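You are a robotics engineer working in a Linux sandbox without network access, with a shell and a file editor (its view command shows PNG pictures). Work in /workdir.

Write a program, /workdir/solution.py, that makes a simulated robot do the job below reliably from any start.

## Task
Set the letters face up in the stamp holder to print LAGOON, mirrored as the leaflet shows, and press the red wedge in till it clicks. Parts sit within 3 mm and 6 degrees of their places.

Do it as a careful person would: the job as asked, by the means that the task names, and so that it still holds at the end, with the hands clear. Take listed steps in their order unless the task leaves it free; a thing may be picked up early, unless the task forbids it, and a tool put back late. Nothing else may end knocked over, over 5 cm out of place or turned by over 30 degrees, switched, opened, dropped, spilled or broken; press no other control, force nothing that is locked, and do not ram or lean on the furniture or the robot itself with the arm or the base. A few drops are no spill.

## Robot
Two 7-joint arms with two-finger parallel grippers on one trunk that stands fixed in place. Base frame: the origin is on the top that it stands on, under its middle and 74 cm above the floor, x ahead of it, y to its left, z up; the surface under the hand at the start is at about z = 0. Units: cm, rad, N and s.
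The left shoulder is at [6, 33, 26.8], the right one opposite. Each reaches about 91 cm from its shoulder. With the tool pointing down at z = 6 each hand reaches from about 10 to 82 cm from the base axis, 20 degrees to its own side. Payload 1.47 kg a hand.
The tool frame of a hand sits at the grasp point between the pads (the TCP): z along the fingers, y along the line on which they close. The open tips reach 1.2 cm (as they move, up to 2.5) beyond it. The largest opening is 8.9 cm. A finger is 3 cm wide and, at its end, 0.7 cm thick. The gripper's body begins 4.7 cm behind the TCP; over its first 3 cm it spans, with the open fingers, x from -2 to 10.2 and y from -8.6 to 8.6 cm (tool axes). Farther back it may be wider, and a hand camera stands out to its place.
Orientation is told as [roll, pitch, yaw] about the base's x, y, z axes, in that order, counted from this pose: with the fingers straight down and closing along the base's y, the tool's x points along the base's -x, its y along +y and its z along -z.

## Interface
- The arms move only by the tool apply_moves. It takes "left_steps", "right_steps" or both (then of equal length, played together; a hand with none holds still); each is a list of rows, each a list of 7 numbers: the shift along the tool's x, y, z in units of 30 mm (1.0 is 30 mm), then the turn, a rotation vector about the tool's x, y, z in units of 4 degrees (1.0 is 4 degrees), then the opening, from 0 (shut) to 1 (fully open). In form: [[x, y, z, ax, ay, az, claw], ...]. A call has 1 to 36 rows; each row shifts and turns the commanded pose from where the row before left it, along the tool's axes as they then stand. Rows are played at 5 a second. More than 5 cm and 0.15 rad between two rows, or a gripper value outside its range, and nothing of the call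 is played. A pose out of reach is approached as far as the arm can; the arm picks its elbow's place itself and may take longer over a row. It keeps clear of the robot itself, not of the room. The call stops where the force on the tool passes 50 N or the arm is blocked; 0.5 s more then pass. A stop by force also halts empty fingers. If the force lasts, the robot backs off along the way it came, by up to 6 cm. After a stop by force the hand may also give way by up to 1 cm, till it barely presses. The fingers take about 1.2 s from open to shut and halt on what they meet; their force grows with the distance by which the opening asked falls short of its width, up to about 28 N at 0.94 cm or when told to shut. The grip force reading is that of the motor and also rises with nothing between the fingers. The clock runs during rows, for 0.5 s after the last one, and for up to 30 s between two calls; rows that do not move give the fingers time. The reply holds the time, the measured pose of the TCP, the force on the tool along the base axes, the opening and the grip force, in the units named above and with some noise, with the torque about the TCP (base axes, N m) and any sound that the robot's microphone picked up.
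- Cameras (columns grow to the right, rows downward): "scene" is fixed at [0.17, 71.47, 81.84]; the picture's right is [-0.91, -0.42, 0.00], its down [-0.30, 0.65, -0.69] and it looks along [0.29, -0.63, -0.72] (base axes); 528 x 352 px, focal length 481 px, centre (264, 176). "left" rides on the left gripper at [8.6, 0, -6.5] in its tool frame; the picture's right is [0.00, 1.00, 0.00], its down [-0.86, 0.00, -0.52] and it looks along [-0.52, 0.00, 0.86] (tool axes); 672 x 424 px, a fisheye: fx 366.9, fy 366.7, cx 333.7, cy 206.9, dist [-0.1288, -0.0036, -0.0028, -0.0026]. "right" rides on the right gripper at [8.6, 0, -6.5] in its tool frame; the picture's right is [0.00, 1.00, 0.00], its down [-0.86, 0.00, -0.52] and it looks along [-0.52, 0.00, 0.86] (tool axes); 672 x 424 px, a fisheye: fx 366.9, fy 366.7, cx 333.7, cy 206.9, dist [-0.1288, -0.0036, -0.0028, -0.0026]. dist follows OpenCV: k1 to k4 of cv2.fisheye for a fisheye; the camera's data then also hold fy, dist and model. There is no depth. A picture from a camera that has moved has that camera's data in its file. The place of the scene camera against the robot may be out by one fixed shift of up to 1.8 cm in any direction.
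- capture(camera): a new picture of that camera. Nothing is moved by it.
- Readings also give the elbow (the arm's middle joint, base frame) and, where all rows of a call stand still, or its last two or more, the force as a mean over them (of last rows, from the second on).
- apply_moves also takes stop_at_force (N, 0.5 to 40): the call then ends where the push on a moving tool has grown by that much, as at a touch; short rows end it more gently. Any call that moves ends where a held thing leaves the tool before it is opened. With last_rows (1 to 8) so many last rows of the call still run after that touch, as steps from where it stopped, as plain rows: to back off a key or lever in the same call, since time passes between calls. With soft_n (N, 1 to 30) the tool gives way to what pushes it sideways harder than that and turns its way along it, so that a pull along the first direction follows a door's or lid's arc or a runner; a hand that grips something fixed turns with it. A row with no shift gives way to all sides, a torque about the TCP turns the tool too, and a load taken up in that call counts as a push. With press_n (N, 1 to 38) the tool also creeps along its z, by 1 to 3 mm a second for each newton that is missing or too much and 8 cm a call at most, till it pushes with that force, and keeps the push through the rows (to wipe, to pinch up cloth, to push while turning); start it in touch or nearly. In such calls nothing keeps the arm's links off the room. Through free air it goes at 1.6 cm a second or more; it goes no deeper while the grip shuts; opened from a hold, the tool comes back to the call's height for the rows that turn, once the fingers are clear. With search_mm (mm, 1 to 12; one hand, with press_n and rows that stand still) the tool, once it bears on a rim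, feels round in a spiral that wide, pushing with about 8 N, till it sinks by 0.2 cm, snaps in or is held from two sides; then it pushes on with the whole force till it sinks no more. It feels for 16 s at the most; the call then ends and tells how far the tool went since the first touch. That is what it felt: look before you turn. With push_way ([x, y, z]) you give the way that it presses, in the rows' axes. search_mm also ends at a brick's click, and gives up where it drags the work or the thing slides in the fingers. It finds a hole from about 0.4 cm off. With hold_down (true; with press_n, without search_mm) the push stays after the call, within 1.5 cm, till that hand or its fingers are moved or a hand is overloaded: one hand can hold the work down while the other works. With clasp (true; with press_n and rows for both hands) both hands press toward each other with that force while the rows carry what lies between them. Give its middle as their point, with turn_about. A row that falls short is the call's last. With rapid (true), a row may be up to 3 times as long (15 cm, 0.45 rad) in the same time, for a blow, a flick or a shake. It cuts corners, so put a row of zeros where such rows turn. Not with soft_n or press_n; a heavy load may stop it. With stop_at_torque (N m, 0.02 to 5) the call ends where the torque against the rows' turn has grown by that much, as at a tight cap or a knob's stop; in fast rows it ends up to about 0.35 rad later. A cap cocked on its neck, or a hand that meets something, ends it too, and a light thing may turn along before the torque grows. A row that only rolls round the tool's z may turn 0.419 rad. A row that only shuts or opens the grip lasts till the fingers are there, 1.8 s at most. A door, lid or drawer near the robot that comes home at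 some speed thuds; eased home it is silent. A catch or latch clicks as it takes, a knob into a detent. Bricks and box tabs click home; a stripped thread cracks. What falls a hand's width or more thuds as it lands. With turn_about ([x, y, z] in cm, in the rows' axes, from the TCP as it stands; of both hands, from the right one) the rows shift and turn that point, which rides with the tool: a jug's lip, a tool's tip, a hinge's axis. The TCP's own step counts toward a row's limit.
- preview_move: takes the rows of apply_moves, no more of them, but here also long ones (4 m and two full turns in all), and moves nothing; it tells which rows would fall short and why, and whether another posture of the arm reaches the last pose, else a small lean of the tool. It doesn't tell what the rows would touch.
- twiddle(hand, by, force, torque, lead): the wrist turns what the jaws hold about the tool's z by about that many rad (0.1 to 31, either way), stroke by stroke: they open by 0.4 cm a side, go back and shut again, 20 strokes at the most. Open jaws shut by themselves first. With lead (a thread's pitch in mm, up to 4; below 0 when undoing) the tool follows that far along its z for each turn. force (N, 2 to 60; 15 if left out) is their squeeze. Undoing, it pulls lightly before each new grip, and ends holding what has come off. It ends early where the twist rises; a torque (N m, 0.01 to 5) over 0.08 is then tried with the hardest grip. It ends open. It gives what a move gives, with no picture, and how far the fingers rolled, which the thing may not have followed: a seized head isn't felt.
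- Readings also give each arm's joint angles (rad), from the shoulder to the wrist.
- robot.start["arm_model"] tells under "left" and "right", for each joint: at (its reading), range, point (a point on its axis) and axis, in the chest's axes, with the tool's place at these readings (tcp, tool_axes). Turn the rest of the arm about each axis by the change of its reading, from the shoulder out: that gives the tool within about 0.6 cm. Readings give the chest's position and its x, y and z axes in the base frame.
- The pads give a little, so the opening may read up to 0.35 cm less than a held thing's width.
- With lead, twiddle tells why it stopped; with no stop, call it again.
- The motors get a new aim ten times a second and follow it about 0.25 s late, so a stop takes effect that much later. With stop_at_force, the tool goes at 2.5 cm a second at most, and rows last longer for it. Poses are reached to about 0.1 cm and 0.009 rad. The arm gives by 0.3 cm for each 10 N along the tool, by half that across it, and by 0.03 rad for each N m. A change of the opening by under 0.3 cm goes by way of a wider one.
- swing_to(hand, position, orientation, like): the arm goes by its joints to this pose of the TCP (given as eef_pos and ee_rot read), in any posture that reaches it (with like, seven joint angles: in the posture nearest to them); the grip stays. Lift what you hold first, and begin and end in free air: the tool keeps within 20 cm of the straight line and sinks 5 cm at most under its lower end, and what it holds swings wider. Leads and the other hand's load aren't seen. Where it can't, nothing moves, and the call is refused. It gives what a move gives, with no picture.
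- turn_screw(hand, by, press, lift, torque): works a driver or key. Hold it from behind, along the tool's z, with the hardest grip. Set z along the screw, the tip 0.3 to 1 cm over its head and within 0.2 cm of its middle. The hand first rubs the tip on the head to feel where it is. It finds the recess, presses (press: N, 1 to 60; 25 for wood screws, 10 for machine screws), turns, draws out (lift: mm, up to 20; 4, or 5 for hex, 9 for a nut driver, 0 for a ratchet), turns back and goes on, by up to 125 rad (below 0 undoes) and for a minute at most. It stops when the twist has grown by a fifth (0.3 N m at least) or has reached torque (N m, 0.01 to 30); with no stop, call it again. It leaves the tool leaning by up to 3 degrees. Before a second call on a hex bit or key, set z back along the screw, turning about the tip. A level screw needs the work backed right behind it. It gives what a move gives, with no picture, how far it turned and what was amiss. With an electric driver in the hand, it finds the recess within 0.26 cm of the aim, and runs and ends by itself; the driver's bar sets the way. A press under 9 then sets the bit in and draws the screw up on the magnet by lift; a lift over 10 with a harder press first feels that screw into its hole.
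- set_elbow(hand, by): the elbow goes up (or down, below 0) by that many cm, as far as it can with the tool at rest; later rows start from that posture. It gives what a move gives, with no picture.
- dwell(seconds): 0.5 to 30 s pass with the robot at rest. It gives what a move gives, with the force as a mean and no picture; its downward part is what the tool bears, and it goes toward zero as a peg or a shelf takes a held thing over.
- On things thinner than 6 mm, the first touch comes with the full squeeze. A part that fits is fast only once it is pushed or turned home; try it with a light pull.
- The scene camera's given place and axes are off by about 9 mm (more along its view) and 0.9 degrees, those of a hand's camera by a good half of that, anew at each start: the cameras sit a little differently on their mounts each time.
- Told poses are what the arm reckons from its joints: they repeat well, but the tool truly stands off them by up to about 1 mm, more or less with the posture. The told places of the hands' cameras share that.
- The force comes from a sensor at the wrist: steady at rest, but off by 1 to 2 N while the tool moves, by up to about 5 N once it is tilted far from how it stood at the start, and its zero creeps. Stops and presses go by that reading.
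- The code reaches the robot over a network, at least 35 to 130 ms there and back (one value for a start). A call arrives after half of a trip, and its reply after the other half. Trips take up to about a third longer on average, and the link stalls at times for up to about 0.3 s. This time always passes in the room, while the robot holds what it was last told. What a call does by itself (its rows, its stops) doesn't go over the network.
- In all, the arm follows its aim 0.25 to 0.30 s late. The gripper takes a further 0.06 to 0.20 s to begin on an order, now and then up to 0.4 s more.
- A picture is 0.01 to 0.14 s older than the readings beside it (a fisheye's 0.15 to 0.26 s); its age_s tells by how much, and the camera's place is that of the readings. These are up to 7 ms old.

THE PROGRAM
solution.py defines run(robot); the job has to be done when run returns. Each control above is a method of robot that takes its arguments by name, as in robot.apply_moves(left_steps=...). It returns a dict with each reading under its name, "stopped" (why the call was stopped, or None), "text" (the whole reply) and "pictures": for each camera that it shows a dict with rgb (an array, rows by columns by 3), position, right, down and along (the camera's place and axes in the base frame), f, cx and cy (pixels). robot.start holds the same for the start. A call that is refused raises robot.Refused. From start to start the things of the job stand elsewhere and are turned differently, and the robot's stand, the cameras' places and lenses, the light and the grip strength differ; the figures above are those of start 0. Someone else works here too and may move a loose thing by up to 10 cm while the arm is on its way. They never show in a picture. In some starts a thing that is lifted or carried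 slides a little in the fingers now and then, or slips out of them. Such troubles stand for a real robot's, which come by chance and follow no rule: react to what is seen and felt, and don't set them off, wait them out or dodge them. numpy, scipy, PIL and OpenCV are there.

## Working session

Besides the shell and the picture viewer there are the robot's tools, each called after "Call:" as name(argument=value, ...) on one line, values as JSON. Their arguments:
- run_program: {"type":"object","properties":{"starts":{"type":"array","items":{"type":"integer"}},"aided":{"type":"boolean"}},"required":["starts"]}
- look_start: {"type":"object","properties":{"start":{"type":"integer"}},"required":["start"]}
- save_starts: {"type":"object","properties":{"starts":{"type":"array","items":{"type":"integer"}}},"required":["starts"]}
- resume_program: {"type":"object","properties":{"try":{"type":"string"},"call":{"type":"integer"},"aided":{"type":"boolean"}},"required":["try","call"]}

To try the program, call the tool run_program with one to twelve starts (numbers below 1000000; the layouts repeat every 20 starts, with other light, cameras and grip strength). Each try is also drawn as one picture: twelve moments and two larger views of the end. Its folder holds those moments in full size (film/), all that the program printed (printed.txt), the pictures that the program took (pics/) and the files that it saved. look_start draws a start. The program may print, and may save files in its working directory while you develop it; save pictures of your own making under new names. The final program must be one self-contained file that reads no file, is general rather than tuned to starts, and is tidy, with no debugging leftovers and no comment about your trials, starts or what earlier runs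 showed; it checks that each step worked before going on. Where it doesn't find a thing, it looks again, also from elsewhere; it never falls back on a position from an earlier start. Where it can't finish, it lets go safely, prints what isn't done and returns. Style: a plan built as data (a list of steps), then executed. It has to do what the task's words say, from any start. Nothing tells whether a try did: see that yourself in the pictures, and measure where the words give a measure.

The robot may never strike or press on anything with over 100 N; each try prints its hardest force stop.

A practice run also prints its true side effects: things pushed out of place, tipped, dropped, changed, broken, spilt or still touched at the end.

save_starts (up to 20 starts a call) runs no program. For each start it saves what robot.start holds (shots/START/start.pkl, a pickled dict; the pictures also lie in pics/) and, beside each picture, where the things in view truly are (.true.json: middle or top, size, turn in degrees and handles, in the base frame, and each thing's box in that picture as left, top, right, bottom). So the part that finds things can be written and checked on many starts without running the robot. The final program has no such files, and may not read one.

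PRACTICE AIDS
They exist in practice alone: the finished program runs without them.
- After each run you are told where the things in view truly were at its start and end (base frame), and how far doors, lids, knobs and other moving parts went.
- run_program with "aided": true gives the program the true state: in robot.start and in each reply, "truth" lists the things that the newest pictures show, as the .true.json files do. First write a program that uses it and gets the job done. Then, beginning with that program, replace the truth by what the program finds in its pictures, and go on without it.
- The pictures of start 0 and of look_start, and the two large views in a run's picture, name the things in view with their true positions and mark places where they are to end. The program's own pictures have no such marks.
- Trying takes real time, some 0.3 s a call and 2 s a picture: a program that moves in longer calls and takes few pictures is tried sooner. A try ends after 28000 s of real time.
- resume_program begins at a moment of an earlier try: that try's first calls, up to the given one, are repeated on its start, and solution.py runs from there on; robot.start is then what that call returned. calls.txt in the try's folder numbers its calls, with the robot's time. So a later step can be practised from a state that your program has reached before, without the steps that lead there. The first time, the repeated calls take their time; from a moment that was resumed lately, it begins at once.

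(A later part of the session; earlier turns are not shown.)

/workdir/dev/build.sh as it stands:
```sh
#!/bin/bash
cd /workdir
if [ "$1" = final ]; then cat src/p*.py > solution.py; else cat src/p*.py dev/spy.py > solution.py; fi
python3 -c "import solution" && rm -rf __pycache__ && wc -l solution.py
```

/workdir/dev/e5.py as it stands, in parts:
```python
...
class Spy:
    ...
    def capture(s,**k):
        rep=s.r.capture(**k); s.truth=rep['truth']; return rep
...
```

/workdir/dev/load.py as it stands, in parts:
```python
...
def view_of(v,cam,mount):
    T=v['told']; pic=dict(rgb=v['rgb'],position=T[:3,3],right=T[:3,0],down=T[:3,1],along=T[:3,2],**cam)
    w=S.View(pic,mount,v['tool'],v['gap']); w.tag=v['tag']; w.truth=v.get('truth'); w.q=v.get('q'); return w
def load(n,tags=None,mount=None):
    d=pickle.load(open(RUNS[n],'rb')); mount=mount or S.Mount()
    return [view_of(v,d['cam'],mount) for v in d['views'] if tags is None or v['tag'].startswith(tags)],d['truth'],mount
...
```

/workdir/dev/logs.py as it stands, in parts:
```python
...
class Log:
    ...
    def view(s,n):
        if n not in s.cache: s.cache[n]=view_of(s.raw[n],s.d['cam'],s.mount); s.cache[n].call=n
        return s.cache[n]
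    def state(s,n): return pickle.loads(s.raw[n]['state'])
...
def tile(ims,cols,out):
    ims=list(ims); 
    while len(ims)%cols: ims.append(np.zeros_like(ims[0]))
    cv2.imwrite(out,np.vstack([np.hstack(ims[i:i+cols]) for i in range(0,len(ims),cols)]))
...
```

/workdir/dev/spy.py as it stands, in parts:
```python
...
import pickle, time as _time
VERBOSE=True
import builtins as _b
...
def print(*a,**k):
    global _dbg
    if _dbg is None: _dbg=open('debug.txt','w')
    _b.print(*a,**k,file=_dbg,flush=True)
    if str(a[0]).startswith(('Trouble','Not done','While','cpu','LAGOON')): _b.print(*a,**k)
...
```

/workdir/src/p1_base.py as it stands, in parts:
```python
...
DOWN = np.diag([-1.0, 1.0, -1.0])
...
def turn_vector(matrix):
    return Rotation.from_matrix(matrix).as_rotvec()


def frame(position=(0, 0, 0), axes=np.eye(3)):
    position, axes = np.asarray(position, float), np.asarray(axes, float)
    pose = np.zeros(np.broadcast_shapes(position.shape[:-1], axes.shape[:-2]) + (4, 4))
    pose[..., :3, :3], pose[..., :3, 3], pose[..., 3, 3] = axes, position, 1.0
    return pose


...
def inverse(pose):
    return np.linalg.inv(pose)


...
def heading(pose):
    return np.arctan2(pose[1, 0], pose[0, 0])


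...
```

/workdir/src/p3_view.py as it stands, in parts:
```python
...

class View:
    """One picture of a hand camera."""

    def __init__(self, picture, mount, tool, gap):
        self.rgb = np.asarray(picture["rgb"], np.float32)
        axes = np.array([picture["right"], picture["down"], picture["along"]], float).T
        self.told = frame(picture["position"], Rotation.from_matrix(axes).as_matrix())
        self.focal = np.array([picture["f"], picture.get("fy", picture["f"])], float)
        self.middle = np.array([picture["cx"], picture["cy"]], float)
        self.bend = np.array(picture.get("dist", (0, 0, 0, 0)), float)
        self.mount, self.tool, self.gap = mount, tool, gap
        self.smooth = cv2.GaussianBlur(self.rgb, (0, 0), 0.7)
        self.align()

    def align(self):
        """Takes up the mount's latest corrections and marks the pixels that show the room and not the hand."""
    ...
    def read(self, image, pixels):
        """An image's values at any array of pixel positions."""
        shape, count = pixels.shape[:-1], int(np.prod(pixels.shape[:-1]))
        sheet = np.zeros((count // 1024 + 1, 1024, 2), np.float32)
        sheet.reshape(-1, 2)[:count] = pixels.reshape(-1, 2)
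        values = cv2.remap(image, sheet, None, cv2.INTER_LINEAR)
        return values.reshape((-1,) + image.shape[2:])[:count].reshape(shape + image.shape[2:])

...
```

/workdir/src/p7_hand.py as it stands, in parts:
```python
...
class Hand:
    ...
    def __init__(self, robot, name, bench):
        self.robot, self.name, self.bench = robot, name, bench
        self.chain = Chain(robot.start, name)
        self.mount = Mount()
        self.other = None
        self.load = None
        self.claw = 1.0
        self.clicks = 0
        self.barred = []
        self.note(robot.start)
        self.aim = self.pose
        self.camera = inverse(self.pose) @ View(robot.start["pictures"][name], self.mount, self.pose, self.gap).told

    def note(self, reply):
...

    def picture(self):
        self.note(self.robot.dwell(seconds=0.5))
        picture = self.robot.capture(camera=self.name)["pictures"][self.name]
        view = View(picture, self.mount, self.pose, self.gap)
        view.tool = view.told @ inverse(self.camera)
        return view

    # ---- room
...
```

```bash
cd /workdir; grep -v 'enter' runs/018_start10/debug.txt | cut -c1-190 | head -90
```

```text
      line to [38.56  6.74 33.  ] miss [-0.01  0.   -0.02] [0. 0. 0.]
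Done: move the left hand aside
Done: find the holder
Done: find the pieces
   [57] again True L [ 45.02 -16.55   2.37] tilt0 yaw125 sup 0.84 true l blo [44.9, -16.6, 2.4] tilt0 yaw124.0
      line to [ 45.4  -17.08   7.83] miss [ 0.   -0.01  0.01] [-0.12 -0.02  0.14]
      line to [ 45.4  -17.08   4.83] miss [ 0.   -0.05  0.01] [-0.06  0.09 -0.03]
      line to [ 45.4  -17.08   9.83] miss [0.02 0.01 0.03] [ 0.   -0.   -0.03]
   [61] t82 picked True gap 2.79 w 2.8 hold 0.0
   [64] held L shift [-0.15  0.13  0.03] turn [ 0.03 -2.13  0.  ] sup 0.76 first 0.76 true l blo [37.0, -28.3, 8.2] tilt0 yaw-90.0 [ 37.12 -28.22   8.22]
   [64] holder [-0.04 -0.02] 0.08 deg sup 0.77
      line to [ 36.79 -27.54   9.68] miss [-0.04  0.01  0.02] [-0.13 -0.25 -0.15]
      line to [ 36.79 -27.54   8.08] miss [ 0.    0.01 -0.04] [-0.13 -0.25 -0.15]
   [67] t93 apply_moves stopped in row 14 (right hand): the force on the tool change [] pos [36.79, -27.5, 6.89] F [-0.3, 0.3, 1.0] gap 2.79 
      line to [ 36.79 -27.54   6.38] miss [0.   0.04 0.51] [-0.24 -0.25 -0.15]
      line to [ 36.79 -27.5    7.01] miss [-0.02 -0.02  0.  ] [-0.13 -0.25 -0.15]
   [69] t97 apply_moves stopped in row 12 (right hand): the force on the tool change [] pos [36.8, -28.12, 6.98] F [0.0, 1.2, 0.1] gap 2.79 
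      line to [ 36.79 -28.4    7.01] miss [ 0.01  0.28 -0.03] [ 0.22  0.15 -0.14]
      line to [ 36.8  -28.12  11.98] miss [-0.08 -0.03 -0.02] [ 0.22  0.03 -0.14]
   [73] slot 0 (array([ 0.07, -0.03]), np.float64(-0.2)) sup 0.68 0.76
Done: set the L (piece 1)
   [77] again True A [38.91 -9.26  2.37] tilt0 yaw57 sup 0.88 true a blo [38.8, -9.3, 2.4] tilt0 yaw57.0
      line to [38.64 -9.68  7.83] miss [-0.03  0.02  0.01] [ 0.1  -0.06  0.06]
      line to [38.64 -9.68  4.83] miss [ 0.01  0.03 -0.03] [ 0.1  -0.06  0.06]
      line to [38.64 -9.68  9.83] miss [-0.02  0.03  0.01] [ 0.2  -0.13  0.06]
   [81] t111 picked True gap 2.79 w 2.8 hold 0.0
   [84] held A shift [-0.2   0.1   0.03] turn [ 0.08 -0.54  0.11] sup 0.80 first 0.75 true a blo [37.0, -26.2, 8.2] tilt1 yaw-89.0 [ 37.06 -26.12   8.19]
   [84] holder [-0.01  0.  ] 0.28 deg sup 0.89
      line to [ 37.05 -25.99   9.66] miss [-0.07  0.01 -0.01] [0.03 0.21 0.04]
      line to [ 37.05 -25.99   8.06] miss [ 0.01 -0.01 -0.05] [-0.03  0.21  0.15]
   [87] t120 apply_moves stopped in row 7 (right hand): the force on the tool changed [] pos [37.11, -25.99, 7.66] F [0.0, -0.1, 0.2] gap 2.79 
      line to [ 37.05 -25.99   6.36] miss [0.06 0.   1.3 ] [0.03 0.21 0.04]
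      line to [ 37.11 -25.99  10.66] miss [-0.1  -0.03  0.  ] [0.03 0.03 0.04]
   [90] held A shift [ 0.    0.   -0.01] turn [0.03 0.07 0.07] sup 0.78 first 0.78 true a blo [37.0, -26.4, 8.2] tilt0 yaw-89.0 [ 37.14 -26.36   8.18]
   [90] holder [-0.03  0.02] 0.32 deg sup 0.92
      line to [ 37.07 -25.97   9.65] miss [-0.13 -0.04 -0.05] [-0.04  0.11 -0.08]
      line to [ 37.07 -25.97   8.05] miss [-0.07 -0.03 -0.02] [-0.04  0.11 -0.08]
   [93] t127 apply_moves stopped in row 6 (right hand): the force on the tool changed [] pos [37.08, -25.99, 7.64] F [0.0, 0.3, 0.8] gap 2.79 
      line to [ 37.07 -25.97   6.35] miss [ 0.01 -0.02  1.29] [-0.04 -0.   -0.08]
      line to [ 37.08 -25.99  10.65] miss [-0.11  0.   -0.01] [-0.04 -0.   -0.08]
   [96] held A shift [-0.04  0.    0.05] turn [ 0.09  0.42 -0.03] sup 0.77 first 0.77 true a blo [37.0, -26.4, 8.2] tilt0 yaw-89.0 [ 37.13 -26.29   8.14]
   [96] holder [0.04 0.01] 0.18 deg sup 0.89
      line to [ 37.06 -26.09   9.7 ] miss [-0.12 -0.06  0.  ] [ 0.05 -0.03  0.1 ]
      line to [ 37.06 -26.09   8.1 ] miss [-0.06  0.   -0.04] [ 0.05 -0.09  0.1 ]
   [99] t134 apply_moves stopped in row 6 (right hand): the force on the tool changed [] pos [37.01, -26.1, 7.66] F [0.1, 0.6, 0.6] gap 2.79 
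      line to [ 37.06 -26.09   6.4 ] miss [-0.05 -0.01  1.26] [ 0.05 -0.09  0.1 ]
      line to [ 37.01 -26.1   10.7 ] miss [-0.09  0.01  0.04] [ 0.05 -0.09  0.1 ]
   [102] held A shift [ 0.02 -0.   -0.03] turn [-0.   -0.44  0.13] sup 0.78 first 0.78 true a blo [37.0, -26.5, 8.3] tilt0 yaw-89.0 [ 37.1  -26.39   8.25]
   [102] holder [-0.04  0.02] 0.17 deg sup 0.86
      line to [ 37.07 -25.98   9.67] miss [-0.1  -0.05 -0.02] [-0.02 -0.03 -0.02]
      line to [ 37.07 -25.98   8.07] miss [-0.08 -0.07 -0.01] [-0.14 -0.14 -0.02]
   [105] t140 apply_moves stopped in row 6 (right hand): the force on the tool changed [] pos [37.07, -26.01, 7.66] F [-0.4, 0.4, 0.4] gap 2.79 
      line to [ 37.07 -25.98   6.37] miss [ 0.   -0.03  1.29] [-0.14 -0.14 -0.02]
      line to [ 37.07 -26.01  10.67] miss [-0.06  0.01 -0.07] [-0.02 -0.14 -0.02]
Trouble at 'set the A (piece 2)': the A does not go down into the channel
      line to [ 37.07 -26.01  11.07] miss [-0.04  0.   -0.01] [-0.02 -0.14 -0.02]
      line to [ 41.06 -35.57   5.57] miss [ 0.01 -0.06 -0.05] [-0.08 -0.03 -0.1 ]
   [110] t148 apply_moves stopped in row 9 (right hand): the force on the tool changed [] pos [41.11, -35.57, 4.84] F [0.0, 0.1, 0.6] gap 2.79 
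      line to [ 41.06 -35.57   4.27] miss [ 0.05 -0.    0.57] [-0.02 -0.03 -0.1 ]
      line to [ 41.13 -35.57   9.84] miss [-0.12 -0.   -0.06] [-0.02 -0.14 -0.09]
      line to [ 41.13 -35.57  12.06] miss [-0.06 -0.    0.05] [-0.02 -0.14 -0.09]
   [156] slot 0 (array([-0.05, -0.01]), np.float64(0.1)) sup 0.96 0.99
Done: find the pieces
   [160] again True A [ 41.21 -35.93   2.37] tilt0 yaw-90 sup 0.82 true a blo [41.1, -36.0, 2.4] tilt0 yaw-89.0
      line to [ 41.2  -35.43   7.83] miss [0.06 0.01 0.06] [-0.17 -0.    0.07]
      line to [ 41.2  -35.43   4.83] miss [ 0.01 -0.    0.  ] [-0.17 -0.   -0.04]
      line to [ 41.2  -35.43   9.83] miss [-0.02 -0.03 -0.04] [-0.17 -0.    0.07]
   [164] t216 picked True gap 2.79 w 2.8 hold 0.0
   [168] held A shift [-0.02  0.1   0.03] turn [ 0.06 -0.05 -0.03] sup 0.81 first 0.81 true a blo [36.9, -26.4, 8.2] tilt0 yaw-89.0 [ 37.06 -26.34   8.18]
   [168] holder [0.02 0.02] 0.29 deg sup 0.89
      line to [ 37.07 -25.86   9.66] miss [-0.05 -0.01 -0.01] [-0.13 -0.06 -0.23]
      line to [ 37.07 -25.86   8.06] miss [ 0.   -0.01  0.03] [-0.13 -0.06 -0.23]
   [171] t223 apply_moves stopped in row 4 (right hand): the force on the tool changed [] pos [37.11, -25.86, 7.87] F [-0.9, -0.3, 0.3] gap 2.79 
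      line to [ 37.07 -25.86   6.36] miss [ 0.04 -0.    1.51] [-0.13 -0.06 -0.23]
      line to [ 37.11 -25.86  10.66] miss [-0.07  0.02  0.04] [-0.13 -0.06 -0.12]
   [174] held A shift [-0.    0.01  0.26] turn [ 0.08 -0.77  0.04] sup 0.83 first 0.79 true a blo [37.1, -26.4, 8.0] tilt1 yaw-90.0 [ 37.18 -26.36   7.97]
   [174] holder [-0.    0.02] 0.26 deg sup 0.91
      line to [ 37.07 -25.8    9.91] miss [-0.02  0.02  0.04] [ 0.01  0.03 -0.25]
      line to [ 37.07 -25.8    8.31] miss [-0.06  0.01 -0.05] [-0.1  -0.08 -0.25]
   [177] t230 apply_moves stopped in row 6 (right hand): the force on the tool changed [] pos [37.04, -25.77, 7.89] F [-0.6, -0.3, 0.3] gap 2.79 
      line to [ 37.07 -25.8    6.61] miss [-0.03  0.03  1.28] [-0.1  -0.08 -0.25]
      line to [ 37.04 -25.77  10.91] miss [-0.06 -0.07 -0.02] [-0.1  -0.08 -0.25]
   [180] held A shift [-0.02 -0.    0.03] turn [0.05 0.16 0.12] sup 0.84 first 0.83 true a blo [37.0, -26.5, 8.2] tilt0 yaw-90.0 [ 37.17 -26.39   8.18]
   [180] holder [-0.03  0.02] 0.28 deg sup 0.92
      line to [ 37.07 -25.81   9.95] miss [-0.   -0.04 -0.01] [-0.26 -0.14 -0.38]
      line to [ 37.07 -25.81   8.35] miss [-0.02 -0.04 -0.04] [0.14 0.21 0.13]
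   [183] t237 apply_moves stopped in row 6 (right hand): the force on the tool changed [] pos [37.08, -25.86, 7.9] F [-0.5, 0.1, 0.2] gap 2.79 
      line to [ 37.07 -25.81   6.65] miss [ 0.01 -0.05  1.25] [0.02 0.21 0.13]
      line to [ 37.08 -25.86  10.95] miss [-0.09 -0.04 -0.03] [0.14 0.21 0.13]
   [186] held A shift [ 0. -0. -0.] turn [ 0.08 -0.04  0.03] sup 0.82 first 0.82 true a blo [37.0, -26.5, 8.3] tilt0 yaw-89.0 [ 37.14 -26.42   8.2 ]
```

View /workdir/runs/018_start14/film.png

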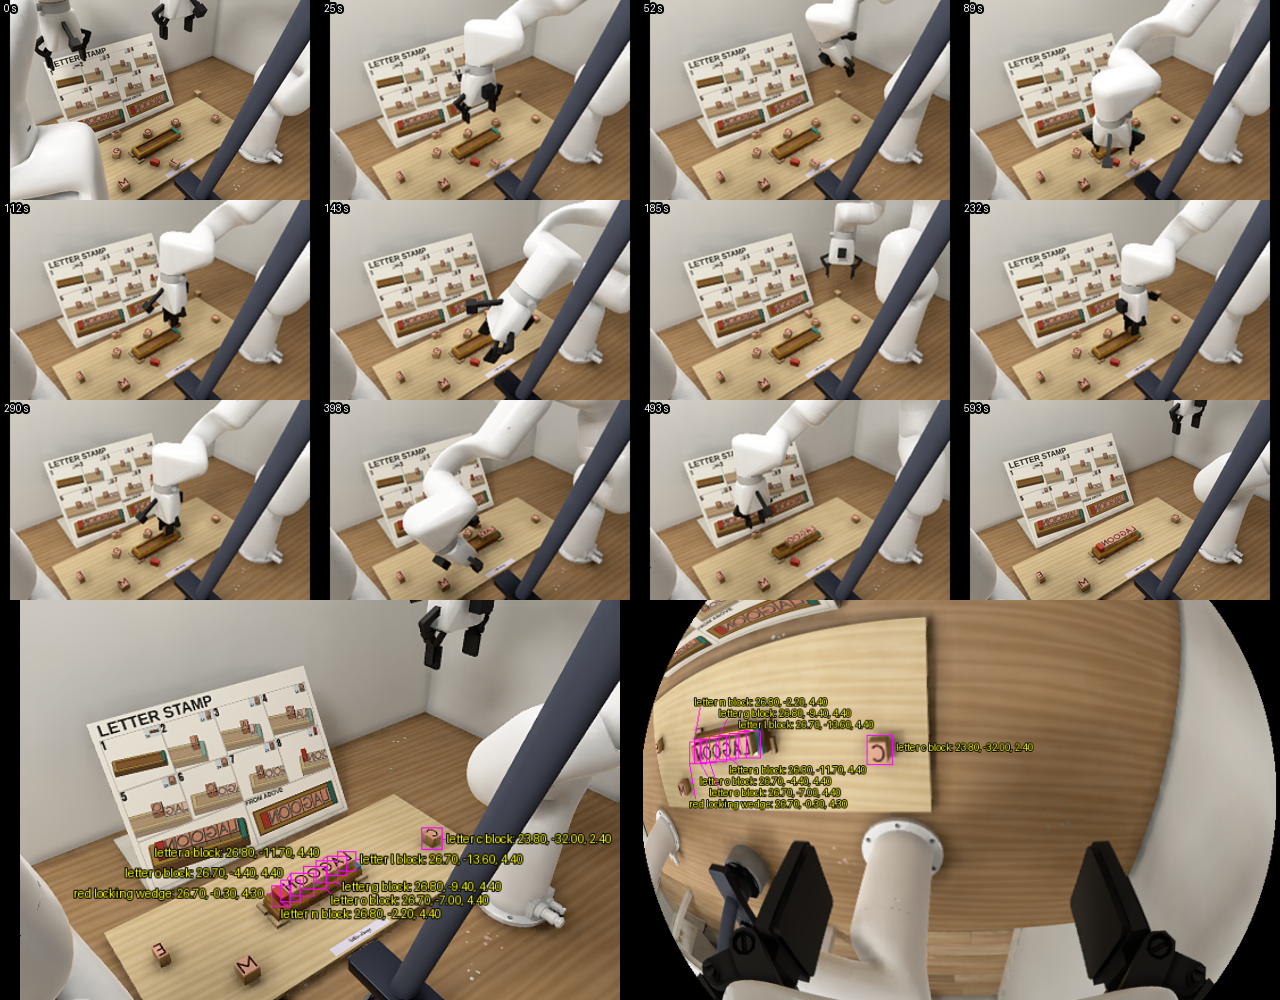

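```bash
cd /workdir && cat > dev/t21.py <<'EOF'
from logs import *
from S import *
L=Log(sys.argv[1])
print('mount',L.mount.change)
rep={c[0]:c[4] for c in L.calls if c[3] is None}
for n in map(int,sys.argv[2:]):
    v=L.view(n); r=rep[n-1]; st=L.state(n)
    P=frame(r['right_eef_pos'],Rotation.from_euler('xyz',r['right_ee_rot']).as_matrix()@DOWN)
    print(n,'pose',P[:3,3],'v.tool',v.tool[:3,3],'toolY',v.tool[:3,1],'holder',st['holder'][:3,3],np.degrees(heading(st['holder'])).round(2),'load',st['load'] and st['load'][0][:3,3],'q',v.q)
    print('    ',[(t['name'],t['centre'],t['yaw']) for t in v.truth if 'holder' in t['name'] or t['centre'][2]>4])
EOF
python3 dev/t21.py runs/018_start10 64 73 84 90 96 168 174
```

```text
mount [ 0.214  0.08   0.025 -0.006 -0.004  0.006]
64 pose [ 36.96 -27.63  10.65] v.tool [ 36.992 -27.415  10.698] toolY [1.    0.002 0.   ] holder [ 36.914 -21.89    0.   ] -89.84 load [-0.65   0.     2.451] q [ 0.206 -0.328 -0.037  2.759 -0.019  0.707 -1.386]
     [('letter l block', [37.0, -28.3, 8.2], -90.0), ('stamp holder', [36.8, -22.0, 2.6], -90.0), ('letter stamp leaflet', [62.2, -20.3, 13.3], -93.0)]
73 pose [ 36.78 -28.19  11.96] v.tool [ 36.81  -27.97   12.037] toolY [ 1.     0.003 -0.004] holder [ 36.914 -21.89    0.   ] -89.84 load None q [ 0.209 -0.375 -0.079  2.752  0.017  0.759 -1.45 ]
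     [('letter l block', [36.8, -28.6, 4.4], -90.0), ('stamp holder', [36.8, -22.0, 2.6], -90.0), ('letter stamp leaflet', [62.2, -20.3, 13.3], -93.0)]
84 pose [ 36.93 -25.81  10.63] v.tool [ 37.158 -25.834  10.676] toolY [-1.    -0.004 -0.   ] holder [ 36.914 -21.89    0.   ] -89.84 load [ 0.5   -0.     2.451] q [ 0.185 -0.314  0.045  2.747  0.024  0.705  1.775]
     [('letter l block', [36.8, -28.6, 4.4], -90.0), ('letter a block', [37.0, -26.2, 8.2], -89.0), ('stamp holder', [36.8, -22.0, 2.6], -90.0), ('letter stamp leaflet', [62.2, -20.3, 13.3], -93.0)]
90 pose [ 37.01 -26.02  10.63] v.tool [ 37.244 -26.034  10.653] toolY [-1.    -0.011  0.003] holder [ 36.914 -21.89    0.   ] -89.84 load [0.303 0.099 2.483] q [ 0.175 -0.309  0.054  2.742  0.012  0.712  1.777]
     [('letter l block', [36.8, -28.6, 4.4], -90.0), ('letter a block', [37.0, -26.4, 8.2], -89.0), ('stamp holder', [36.8, -22.0, 2.6], -90.0), ('letter stamp leaflet', [62.2, -20.3, 13.3], -93.0)]
96 pose [ 36.97 -25.99  10.63] v.tool [ 37.234 -26.004  10.663] toolY [-1.    -0.011  0.003] holder [ 36.914 -21.89    0.   ] -89.84 load [0.305 0.099 2.473] q [ 0.169 -0.309  0.061  2.742  0.016  0.712  1.777]
     [('letter l block', [36.8, -28.6, 4.4], -90.0), ('letter a block', [37.0, -26.4, 8.2], -89.0), ('stamp holder', [36.8, -22.0, 2.6], -90.0), ('letter stamp leaflet', [62.2, -20.3, 13.3], -93.0)]
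168 pose [ 36.93 -25.83  10.61] v.tool [ 37.16  -25.855  10.663] toolY [-1.    -0.005  0.001] holder [ 36.914 -21.89    0.   ] -89.84 load [ 0.5   -0.     2.451] q [ 0.208 -0.312  0.023  2.745  0.005  0.709  1.792]
     [('letter l block', [36.8, -28.6, 4.4], -90.0), ('letter a block', [36.9, -26.4, 8.2], -89.0), ('stamp holder', [36.8, -22.0, 2.6], -90.0), ('letter stamp leaflet', [62.2, -20.3, 13.3], -93.0)]
174 pose [ 37.05 -25.84  10.68] v.tool [ 37.286 -25.874  10.714] toolY [-1.    -0.005  0.   ] holder [ 36.914 -21.89    0.   ] -89.84 load [0.483 0.097 2.486] q [ 0.202 -0.309  0.028  2.742  0.009  0.709  1.789]
     [('letter l block', [36.8, -28.6, 4.4], -90.0), ('letter a block', [37.1, -26.4, 8.0], -90.0), ('stamp holder', [36.8, -22.0, 2.6], -90.0), ('letter stamp leaflet', [62.2, -20.3, 13.3], -93.0)]
```

```bash
cd /workdir && cat > dev/t22.py <<'EOF'
from logs import *
from S import *
for f in sys.argv[1:]:
    L=Log(f); rep={c[0]:c[4] for c in L.calls if c[3] is None}
    P=[];C=[]
    for n,v in L.raw.items():
        r=rep[n-1]; P.append(frame(r['right_eef_pos'],Rotation.from_euler('xyz',r['right_ee_rot']).as_matrix()@DOWN)); C.append(v['told'])
    P=np.array(P);C=np.array(C)
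    A=np.concatenate([P[:,:3,:3],np.tile(np.eye(3),(len(P),1,1))],2).reshape(-1,6); b=(C-P)[:,:3,3].ravel()
    x,*_=np.linalg.lstsq(A,b,rcond=None); res=(b-A@x).reshape(-1,3)
    rot=turn_vector(P[:,:3,:3].swapaxes(1,2)@C[:,:3,:3]@(P[0,:3,:3].T@C[0,:3,:3]).T)
    st=L.state(max(L.raw)); t=[t for v in L.raw.values() for t in v['truth'] or [] if 'holder' in t['name']][0]
    print(f[-12:],'c',x[:3],'w',x[3:],'res sd',res.std(0),'max',np.abs(res).max().round(3),'rot sd',rot.std(0).round(4),'holder-true',(st['holder'][:3,3]-t['centre'])[:2])
EOF
python3 dev/t22.py runs/018_start1? runs/017_start1[1-9] runs/016_start[0-5]; python3 - <<'EOF'
import pickle
s=pickle.load(open('/workdir/shots/10/start.pkl','rb')); print(s['right_eef_pos'],s['right_ee_rot'],s['chest position'],{k:v for k,v in s['pictures']['right'].items() if k!='rgb'})
EOF
```

```text
/018_start10 c [ 8.632  0.001 -6.464] w [0.148 0.099 0.123] res sd [0.017 0.018 0.015] max 0.056 rot sd [0.001 0.001 0.001] holder-true [0.114 0.11 ]
/018_start14 c [ 8.731 -0.002 -6.406] w [-0.014 -0.109  0.079] res sd [0.016 0.016 0.017] max 0.045 rot sd [0.001 0.002 0.001] holder-true [ 0.004 -0.156]
/017_start11 c [ 8.63  -0.005 -6.468] w [-0.125 -0.076  0.098] res sd [0.017 0.013 0.015] max 0.035 rot sd [0.002 0.001 0.001] holder-true [-0.144 -0.069]
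/017_start12 c [ 8.628 -0.001 -6.46 ] w [-0.151 -0.046  0.112] res sd [0.012 0.014 0.013] max 0.033 rot sd [0.001 0.001 0.001] holder-true [-0.138 -0.016]
/017_start13 c [ 8.633  0.001 -6.483] w [-0.115 -0.029  0.065] res sd [0.01  0.016 0.019] max 0.04 rot sd [0.001 0.001 0.001] holder-true [-0.13  -0.013]
/017_start14 c [ 8.726 -0.005 -6.407] w [-0.023 -0.108  0.078] res sd [0.019 0.014 0.016] max 0.051 rot sd [0.002 0.002 0.001] holder-true [-0.005 -0.158]
/017_start15 c [ 8.632  0.002 -6.457] w [0.118 0.076 0.107] res sd [0.017 0.016 0.015] max 0.037 rot sd [0.001 0.001 0.001] holder-true [0.129 0.094]
/017_start16 c [ 8.637  0.006 -6.482] w [-0.072  0.095  0.074] res sd [0.015 0.01  0.016] max 0.042 rot sd [0.002 0.002 0.001] holder-true [-0.076  0.049]
/017_start17 c [ 8.618 -0.    -6.455] w [-0.096 -0.154  0.128] res sd [0.012 0.014 0.014] max 0.029 rot sd [0.001 0.001 0.001] holder-true [-0.047 -0.113]
/017_start18 c [ 8.631 -0.009 -6.469] w [-0.161  0.023  0.104] res sd [0.014 0.017 0.01 ] max 0.037 rot sd [0.001 0.001 0.001] holder-true [-0.157  0.038]
/017_start19 c [ 8.641 -0.004 -6.501] w [ 0.166 -0.047  0.087] res sd [0.01  0.013 0.012] max 0.031 rot sd [0.001 0.001 0.001] holder-true [ 0.168 -0.072]
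s/016_start0 c [ 8.634 -0.004 -6.473] w [0.022 0.126 0.08 ] res sd [0.012 0.012 0.012] max 0.03 rot sd [0.001 0.001 0.001] holder-true [-0.035  0.127]
s/016_start1 c [ 8.623  0.003 -6.463] w [0.129 0.116 0.124] res sd [0.015 0.015 0.011] max 0.035 rot sd [0.002 0.002 0.001] holder-true [0.135 0.177]
s/016_start2 c [ 8.627 -0.007 -6.451] w [ 0.104 -0.052  0.088] res sd [0.012 0.016 0.012] max 0.033 rot sd [0.001 0.001 0.001] holder-true [ 0.076 -0.004]
s/016_start3 c [ 8.806  0.003 -6.367] w [-0.088  0.142  0.106] res sd [0.012 0.015 0.015] max 0.037 rot sd [0.002 0.002 0.001] holder-true [-0.119  0.098]
s/016_start4 c [ 8.625 -0.005 -6.454] w [ 0.109 -0.083  0.105] res sd [0.014 0.015 0.014] max 0.035 rot sd [0.001 0.001 0.001] holder-true [ 0.065 -0.029]
s/016_start5 c [ 8.732  0.003 -6.413] w [-0.146 -0.021  0.093] res sd [0.016 0.018 0.017] max 0.042 rot sd [0.001 0.001 0.001] holder-true [-0.134  0.023]
[36.81, -28.09, 32.61] [-0.002, 0.0, 0.0] [-0.01, -0.01, 26.81] {'position': array([ 28.32, -27.98,  39.17]), 'right': array([ 0.0014,  1.    , -0.0011]), 'down': array([ 8.571e-01, -6.000e-04,  5.151e-01]), 'along': array([ 0.5151, -0.0016, -0.8571]), 'f': 366.9, 'cx': 333.7, 'cy': 206.9, 'fy': 366.7, 'dist': array([-0.1288, -0.0036, -0.0028, -0.0026]), 'model': 'fisheye', 'age_s': 0.201}
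```

```bash
cd /workdir && python3 - <<'EOF'
p='src/p3_view.py'; s=open(p).read()
s=s.replace('''class View:
    """One picture of a hand camera."""

    def __init__(self, picture, mount, tool, gap):
        self.rgb = np.asarray(picture["rgb"], np.float32)
        axes = np.array([picture["right"], picture["down"], picture["along"]], float).T
        self.told = frame(picture["position"], Rotation.from_matrix(axes).as_matrix())
''','''def told_pose(picture):
    axes = np.array([picture["right"], picture["down"], picture["along"]], float).T
    return frame(picture["position"], Rotation.from_matrix(axes).as_matrix())


class View:
    """One picture of a hand camera, with the poses of the tool and of the camera as the arm reckons them."""

    def __init__(self, picture, mount, tool, told, gap):
        self.rgb = np.asarray(picture["rgb"], np.float32)
''')
s=s.replace("self.mount, self.tool, self.gap = mount, tool, gap","self.mount, self.tool, self.told, self.gap = mount, tool, told, gap")
open(p,'w').write(s)
p='src/p7_hand.py'; s=open(p).read()
s=s.replace('''inverse(self.pose) @ View(robot.start["pictures"][name], self.mount, self.pose, self.gap).told''','''inverse(self.pose) @ told_pose(robot.start["pictures"][name])''')
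s=s.replace('''    def picture(self):
        self.note(self.robot.dwell(seconds=0.5))
        picture = self.robot.capture(camera=self.name)["pictures"][self.name]
        view = View(picture, self.mount, self.pose, self.gap)
        view.tool = view.told @ inverse(self.camera)
        return view
''','''    def picture(self):
        """A picture at rest. Its place is taken from the tool's reading, so that seeing and moving share one frame."""
        self.note(self.robot.dwell(seconds=0.5))
        picture = self.robot.capture(camera=self.name)["pictures"][self.name]
        tool = frame(self.pose[:3, 3], told_pose(picture)[:3, :3] @ self.camera[:3, :3].T)
        return View(picture, self.mount, tool, tool @ self.camera, self.gap)
''')
open(p,'w').write(s)
p='dev/load.py'; s=open(p).read()
s=s.replace("S.View(pic,mount,v['tool'],v['gap'])","S.View(pic,mount,v['tool'],T,v['gap'])")
open(p,'w').write(s)
EOF
dev/build.sh
```

```text
1804 solution.py
```

Call:
run_program(starts=[10,3], aided=true)

```text
start 10: the program ran to its end; ended at 368 s after 262 calls; force stops 0; side effects: none; picture: runs/019_start10/film.png
truly, at the start (base frame, cm): letter l block middle [44.9, -16.6, 2.4], turned 124.0 degrees; letter a block middle [38.8, -9.3, 2.4], turned 57.0 degrees; letter g block middle [43.0, 7.7, 2.4], turned -75.0 degrees; letter o block middle [49.1, -50.7, 2.4], turned -15.0 degrees; letter o block middle [26.6, 6.3, 2.4], turned 140.0 degrees; letter n block middle [47.1, -41.2, 2.4], turned -111.0 degrees; red locking wedge middle [46.7, -12.3, 2.3], turned -76.0 degrees; letter e block middle [39.3, 4.0, 2.4], turned -90.0 degrees; stamp holder middle [36.8, -22.0, 2.6], turned -90.0 degrees; stamp project board middle [36.8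, -22.0, 1.0], turned -90.0 degrees; letter m block middle [29.3, -4.5, 2.4], turned -90.0 degrees; letter stamp leaflet middle [62.2, -20.3, 13.3], turned -93.0 degrees; letter c block middle [33.8, -47.0, 2.4], turned -90.0 degrees
truly, at the end (base frame, cm): letter l block middle [36.9, -28.6, 4.4], turned -90.0 degrees; letter a block middle [36.9, -26.7, 4.4], turned -90.0 degrees; letter g block middle [36.8, -24.4, 4.4], turned -90.0 degrees; letter o block middle [36.9, -19.4, 4.4], turned 91.0 degrees; letter o block middle [36.8, -22.0, 4.4], turned -90.0 degrees; letter n block middle [36.9, -17.1, 4.4], turned 90.0 degrees; red locking wedge middle [36.9, -15.3, 4.3], turned -90.0 degrees; letter c block middle [33.8, -47.0, 2.4], turned -90.0 degrees; stamp holder middle [36.9, -22.0, 2.6], turned -90.0 degrees; stamp project board middle [36.8, -22.0, 1.0], turned -90.0 degrees; letter stamp leaflet middle [62.2, -20.3, 13.3], turned -93.0 degrees
Trouble at 'set the N (piece 6)': the N slipped out of the fingers
LAGOON is set and the wedge has clicked.
cpu 21 calls 262 time 368

start 3: the program ran to its end; ended at 444 s after 294 calls; force stops 0; side effects: none; picture: runs/019_start3/film.png
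truly, at the start (base frame, cm): letter l block middle [28.0, -8.8, 2.4], turned 175.0 degrees; letter a block middle [20.9, -15.2, 2.4], turned -1.0 degrees; letter g block middle [19.1, 0.6, 2.4], turned -82.0 degrees; letter o block middle [42.7, -23.3, 2.4], turned 154.0 degrees; letter o block middle [46.8, -15.1, 1.6], turned -90.0 degrees; letter n block middle [19.8, -26.4, 2.4], turned 130.0 degrees; red locking wedge middle [43.6, 6.2, 2.3], turned -161.0 degrees; letter e block middle [34.3, 4.0, 2.4], turned -90.0 degrees; letter stamp leaflet middle [57.8, -22.0, 13.3], turned -90.0 degrees; stamp holder middle [31.8, -22.0, 2.6], turned -90.0 degrees; stamp project board middle [31.8, -22.0, 1.0], turned -90.0 degrees; letter m block middle [24.3, -4.5, 2.4], turned -90.0 degrees; letter c block middle [28.8, -47.0, 2.4], turned -90.0 degrees
truly, at the end (base frame, cm): letter l block middle [31.9, -28.6, 4.4], turned -90.0 degrees; letter a block middle [31.9, -26.7, 4.4], turned -90.0 degrees; letter g block middle [31.9, -24.4, 4.4], turned -90.0 degrees; letter o block middle [31.9, -22.0, 4.4], turned 90.0 degrees; letter o block middle [31.9, -19.4, 4.4], turned 90.0 degrees; letter n block middle [31.9, -17.1, 4.4], turned -91.0 degrees; red locking wedge middle [31.9, -15.3, 4.3], turned 89.0 degrees; letter c block middle [28.8, -47.0, 2.4], turned -90.0 degrees; stamp holder middle [31.9, -22.1, 2.6], turned -90.0 degrees; stamp project board middle [31.8, -22.0, 1.0], turned -90.0 degrees; letter stamp leaflet middle [57.8, -22.0, 13.3], turned -90.0 degrees
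LAGOON is set and the wedge has clicked.
cpu 28 calls 294 time 444
```

```bash
cd /workdir && grep -v 'enter\|line to' runs/019_start10/debug.txt | sed 's/apply_moves stopped in row//; s/(right hand): the force on the tool change//; s/np.float64//' | cut -c1-150 | sed -n '4,200p' | grep -v 'again\|picked' | tail -62
```

```text
   [84] held A shift [ 0.01 -0.01 -0.05] turn [ 0.08  0.24 -0.05] sup 0.82 first 0.82 true a blo [36.9, -26.4, 8.2] tilt0 yaw-89.0 [ 36.86 -26.41   8.
   [84] holder [0.08 0.01] 0.31 deg sup 0.88
   [87] t121  13  [] pos [36.84, -25.98, 6.83] F [0.0, 0.2, 0.3] gap 2.79 
   [89] t124  7 d [] pos [36.84, -26.22, 6.92] F [0.1, 1.5, -0.3] gap 2.79 
   [93] slot 1 (array([-0.03, -0.01]), (-0.2)) sup 0.89 0.93
Done: set the A (piece 2)
   [104] held G shift [-0.05 -0.01 -0.08] turn [0.07 0.27 0.01] sup 0.85 first 0.82 true g blo [36.9, -24.0, 8.2] tilt0 yaw-89.0 [ 36.86 -24.07   8.22
   [104] holder [0.08 0.01] 0.03 deg sup 0.80
   [107] t150  12  [] pos [36.85, -23.91, 6.81] F [0.1, 0.3, 0.5] gap 2.79 
   [109] t153  7 d [] pos [36.82, -24.2, 6.89] F [0.0, 1.1, 0.2] gap 2.79 
   [113] slot 2 (array([-0.04,  0.04]), (0.3)) sup 0.83 0.93
Done: set the G (piece 3)
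   [124] held O shift [-0.02  0.   -0.04] turn [-0.01 -0.5  -0.01] sup 0.90 first 0.90 true o blo [36.9, -21.6, 8.2] tilt0 yaw-90.0 [ 36.85 -21.7    8
   [124] holder [0.04 0.03] 0.49 deg sup 0.75
   [127] t178  14  [] pos [36.81, -21.45, 6.82] F [-0.2, 0.2, 0.6] gap 2.79 
   [129] t181  9 d [] pos [36.82, -21.83, 6.91] F [0.1, 0.9, 0.2] gap 2.79 
   [133] slot 3 (array([-0.  , -0.01]), (0.4)) sup 0.65 0.84
Done: set the O (piece 4)
   [146] held O shift [-0.02 -0.    0.01] turn [ 0.11  0.23 -0.07] sup 0.85 first 0.84 true o blo [36.8, -18.9, 8.2] tilt0 yaw90.0 [ 36.78 -19.04   8.
   [146] holder [ 0.06 -0.  ] -0.20 deg sup 0.72
   [149] t206  12  [] pos [36.83, -18.83, 6.88] F [-0.3, -0.3, 0.3] gap 2.79 
   [151] t210  9 d [] pos [36.85, -19.26, 6.98] F [-0.1, 1.6, -0.4] gap 2.79 
   [155] slot 4 (array([0.02, 0.01]), (1.2)) sup 0.61 0.88
Done: set the O (piece 5)
   [164] t228 swing_to stopped (right hand): the held thing left the tool; the comm [] pos [44.85, -29.9, 10.28] F [-0.4, -0.2, -0.4] gap 0.0 
Trouble at 'set the N (piece 6)': the N slipped out of the fingers
   [209] slot 0 (array([-0.03,  0.01]), (-0.8)) sup 0.92 0.83
   [209] slot 1 (array([0.  , 0.02]), (-0.3)) sup 0.92 0.82
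   [209] slot 2 (array([-0.03, -0.02]), (0.6)) sup 0.92 0.90
   [209] slot 3 (array([-0.03, -0.  ]), (0.7)) sup 0.92 0.95
   [209] slot 4 (array([-0.02,  0.04]), (0.8)) sup 0.92 0.97
Done: find the pieces
   [220] held N shift [-0.05 -0.08 -0.01] turn [-0.2  -1.72  0.07] sup 0.69 first 0.69 true n blo [36.8, -16.7, 8.3] tilt0 yaw90.0 [ 36.68 -16.77   8.
   [220] holder [0.07 0.01] -0.26 deg sup 0.79
   [223] t311  14  [] pos [36.89, -16.28, 6.85] F [-0.6, -0.1, 0.7] gap 2.79 
   [225] t315  10  [] pos [36.91, -16.78, 6.94] F [-0.3, 1.6, -0.1] gap 2.79 
   [229] slot 5 (array([0.02, 0.05]), (1.3)) sup 0.62 0.87
Done: set the N (piece 6)
   [233] slot 0 (array([-0.03,  0.05]), (0.3)) sup 0.87 0.84
   [233] slot 1 (array([0.01, 0.05]), (-0.1)) sup 0.87 0.85
   [233] slot 2 (array([-0.01,  0.02]), (-0.1)) sup 0.87 0.89
   [233] slot 3 (array([-0.01,  0.02]), (0.0)) sup 0.87 0.95
   [233] slot 4 (array([-0.  ,  0.02]), (1.4)) sup 0.87 0.90
   [233] slot 5 (array([-0.02,  0.06]), (1.1)) sup 0.87 0.86
Done: proofread the line
   [244] held wedge shift [ 0.1   0.   -0.16] turn [ 0.05 -0.3  -0.02] sup 0.83 first 0.83 true king  [36.8, -15.2, 8.1] tilt0 yaw-90.0 [ 36.76 -15.14
   [244] holder [0.15 0.03] -0.46 deg sup 0.85
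   [247] t344  13  ['heard: snap'] pos [36.86, -14.5, 6.83] F [-0.2, 0.6, 0.2] gap 2.79 
   [251] slot 6 (array([-0.01,  0.05]), (0.2)) sup 0.72 0.76
Done: set the wedge (piece 7)
   [255] t358  16  [] pos [36.85, -14.84, 7.82] F [-0.7, 0.1, 0.6] gap 0.0 
Done: press the wedge till it clicks
   [261] slot 0 (array([-0.01,  0.03]), (-0.0)) sup 0.85 0.83
   [261] slot 1 (array([0.02, 0.02]), (-0.5)) sup 0.85 0.83
   [261] slot 2 (array([ 0.01, -0.01]), (-0.3)) sup 0.85 0.91
   [261] slot 3 (array([-0.  , -0.01]), (0.2)) sup 0.85 0.92
   [261] slot 4 (array([0.  , 0.02]), (0.9)) sup 0.85 0.92
   [261] slot 5 (array([-0.01,  0.06]), (0.7)) sup 0.85 0.87
   [261] slot 6 (array([-0.05,  0.  ]), (1.9)) sup 0.85 0.77
Done: check the stamp and take the hand away
LAGOON is set and the wedge has clicked.
cpu 21 calls 262 time 368
```

```bash
cd /workdir && sed -i 's/^VERBOSE=True/VERBOSE=False/' dev/spy.py && dev/build.sh && cat > dev/odd.py <<'EOF'
import sys,re,glob
import numpy as np
for f in sys.argv[1:]:
    print('==',f); last=None
    for l in open(f+'/debug.txt'):
        l=l.rstrip().replace('np.float64','').replace('apply_moves stopped in row','row').replace('(right hand): ','').replace('the force on the tool change','force').replace('array','')
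        show=False; sups=[float(x) for x in re.findall(r'sup (\d\.\d\d)',l)]
        if l.startswith(('Trouble','While','Not','cpu')) or 'REFUSED' in l or 'SHORT' in l or 'left the tool' in l or 'None' in l.replace('at None','') or 'False' in l or '? [' in l: show=True
        elif ' held ' in l:
            a=[np.array(x.split(),float) for x in re.findall(r'\[([-\d\. ]+)\]',l)[1:3]]
            show=np.abs(a[0]).max()>0.22 or np.abs(a[1]).max()>3 or sups[0]<0.6 or last=='held'
            last='held'
        elif 'picked' in l: last=None
        elif 'again' in l: show=sups[0]<0.6
        elif ' holder ' in l and sups: show=sups[0]<0.55
        elif ' slot ' in l: show=min(map(float,l.split()[-2:]))<0.55
        elif 'heard' in l: show=True
        elif 'stopped' in l or 'row' in l:
            m=re.search(r'F \[(.*?)\]',l); show='force' not in l or np.abs(np.array(m.group(1).split(','),float)).max()>3
        if show: print(l[:165])
EOF
python3 dev/odd.py runs/019_start*
```

```text
1804 solution.py
== runs/019_start10
   [64] held L shift [ 0.07 -0.05  0.39] turn [-0.17  8.12  0.14] sup 0.74 first 0.64 true l blo [36.8, -28.3, 8.2] tilt0 yaw-90.0 [ 36.74 -28.35   7.78]
   [164] t228 swing_to stopped the held thing left the tool; the comm [] pos [44.85, -29.9, 10.28] F [-0.4, -0.2, -0.4] gap 0.0
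Trouble at 'set the N (piece 6)': the N slipped out of the fingers
   [247] t344 row 13 force ['heard: snap'] pos [36.86, -14.5, 6.83] F [-0.2, 0.6, 0.2] gap 2.79
cpu 21 calls 262 time 368
== runs/019_start3
   [160] held O shift [ 0.46 -0.   -0.44] turn [ 0.14 -9.14 -0.22] sup 0.83 first 0.77 true o blo [41.9, -21.8, 7.6] tilt88 yaw150.0 [ 41.95 -21.63   8.14]
   [193] held O shift [-0.16 -0.04 -0.15] turn [-0.02 -3.7  -0.01] sup 0.88 first 0.88 true o blo [41.8, -15.9, 7.4] tilt0 yaw-180.0 [ 41.79 -15.72   7.29]
   [233] held N shift [-0.22 -0.09  0.23] turn [ 0.08  0.26 -0.14] sup 0.83 first 0.83 true n blo [31.7, -7.9, 7.4] tilt0 yaw120.0 [31.63 -8.1   7.08]
   [279] t418 row 14 force ['heard: snap'] pos [31.82, -14.52, 6.98] F [0.7, 1.0, 0.0] gap 2.79
   [280] t420 apply_moves  ['heard: pop'] pos [31.81, -14.67, 6.95] F [0.7, -0.4, -0.5] gap 3.87
   [287] t433 row 17 force ['heard: snap'] pos [31.73, -14.95, 7.85] F [0.9, 0.6, 0.6] gap 0.0
cpu 28 calls 294 time 444
```

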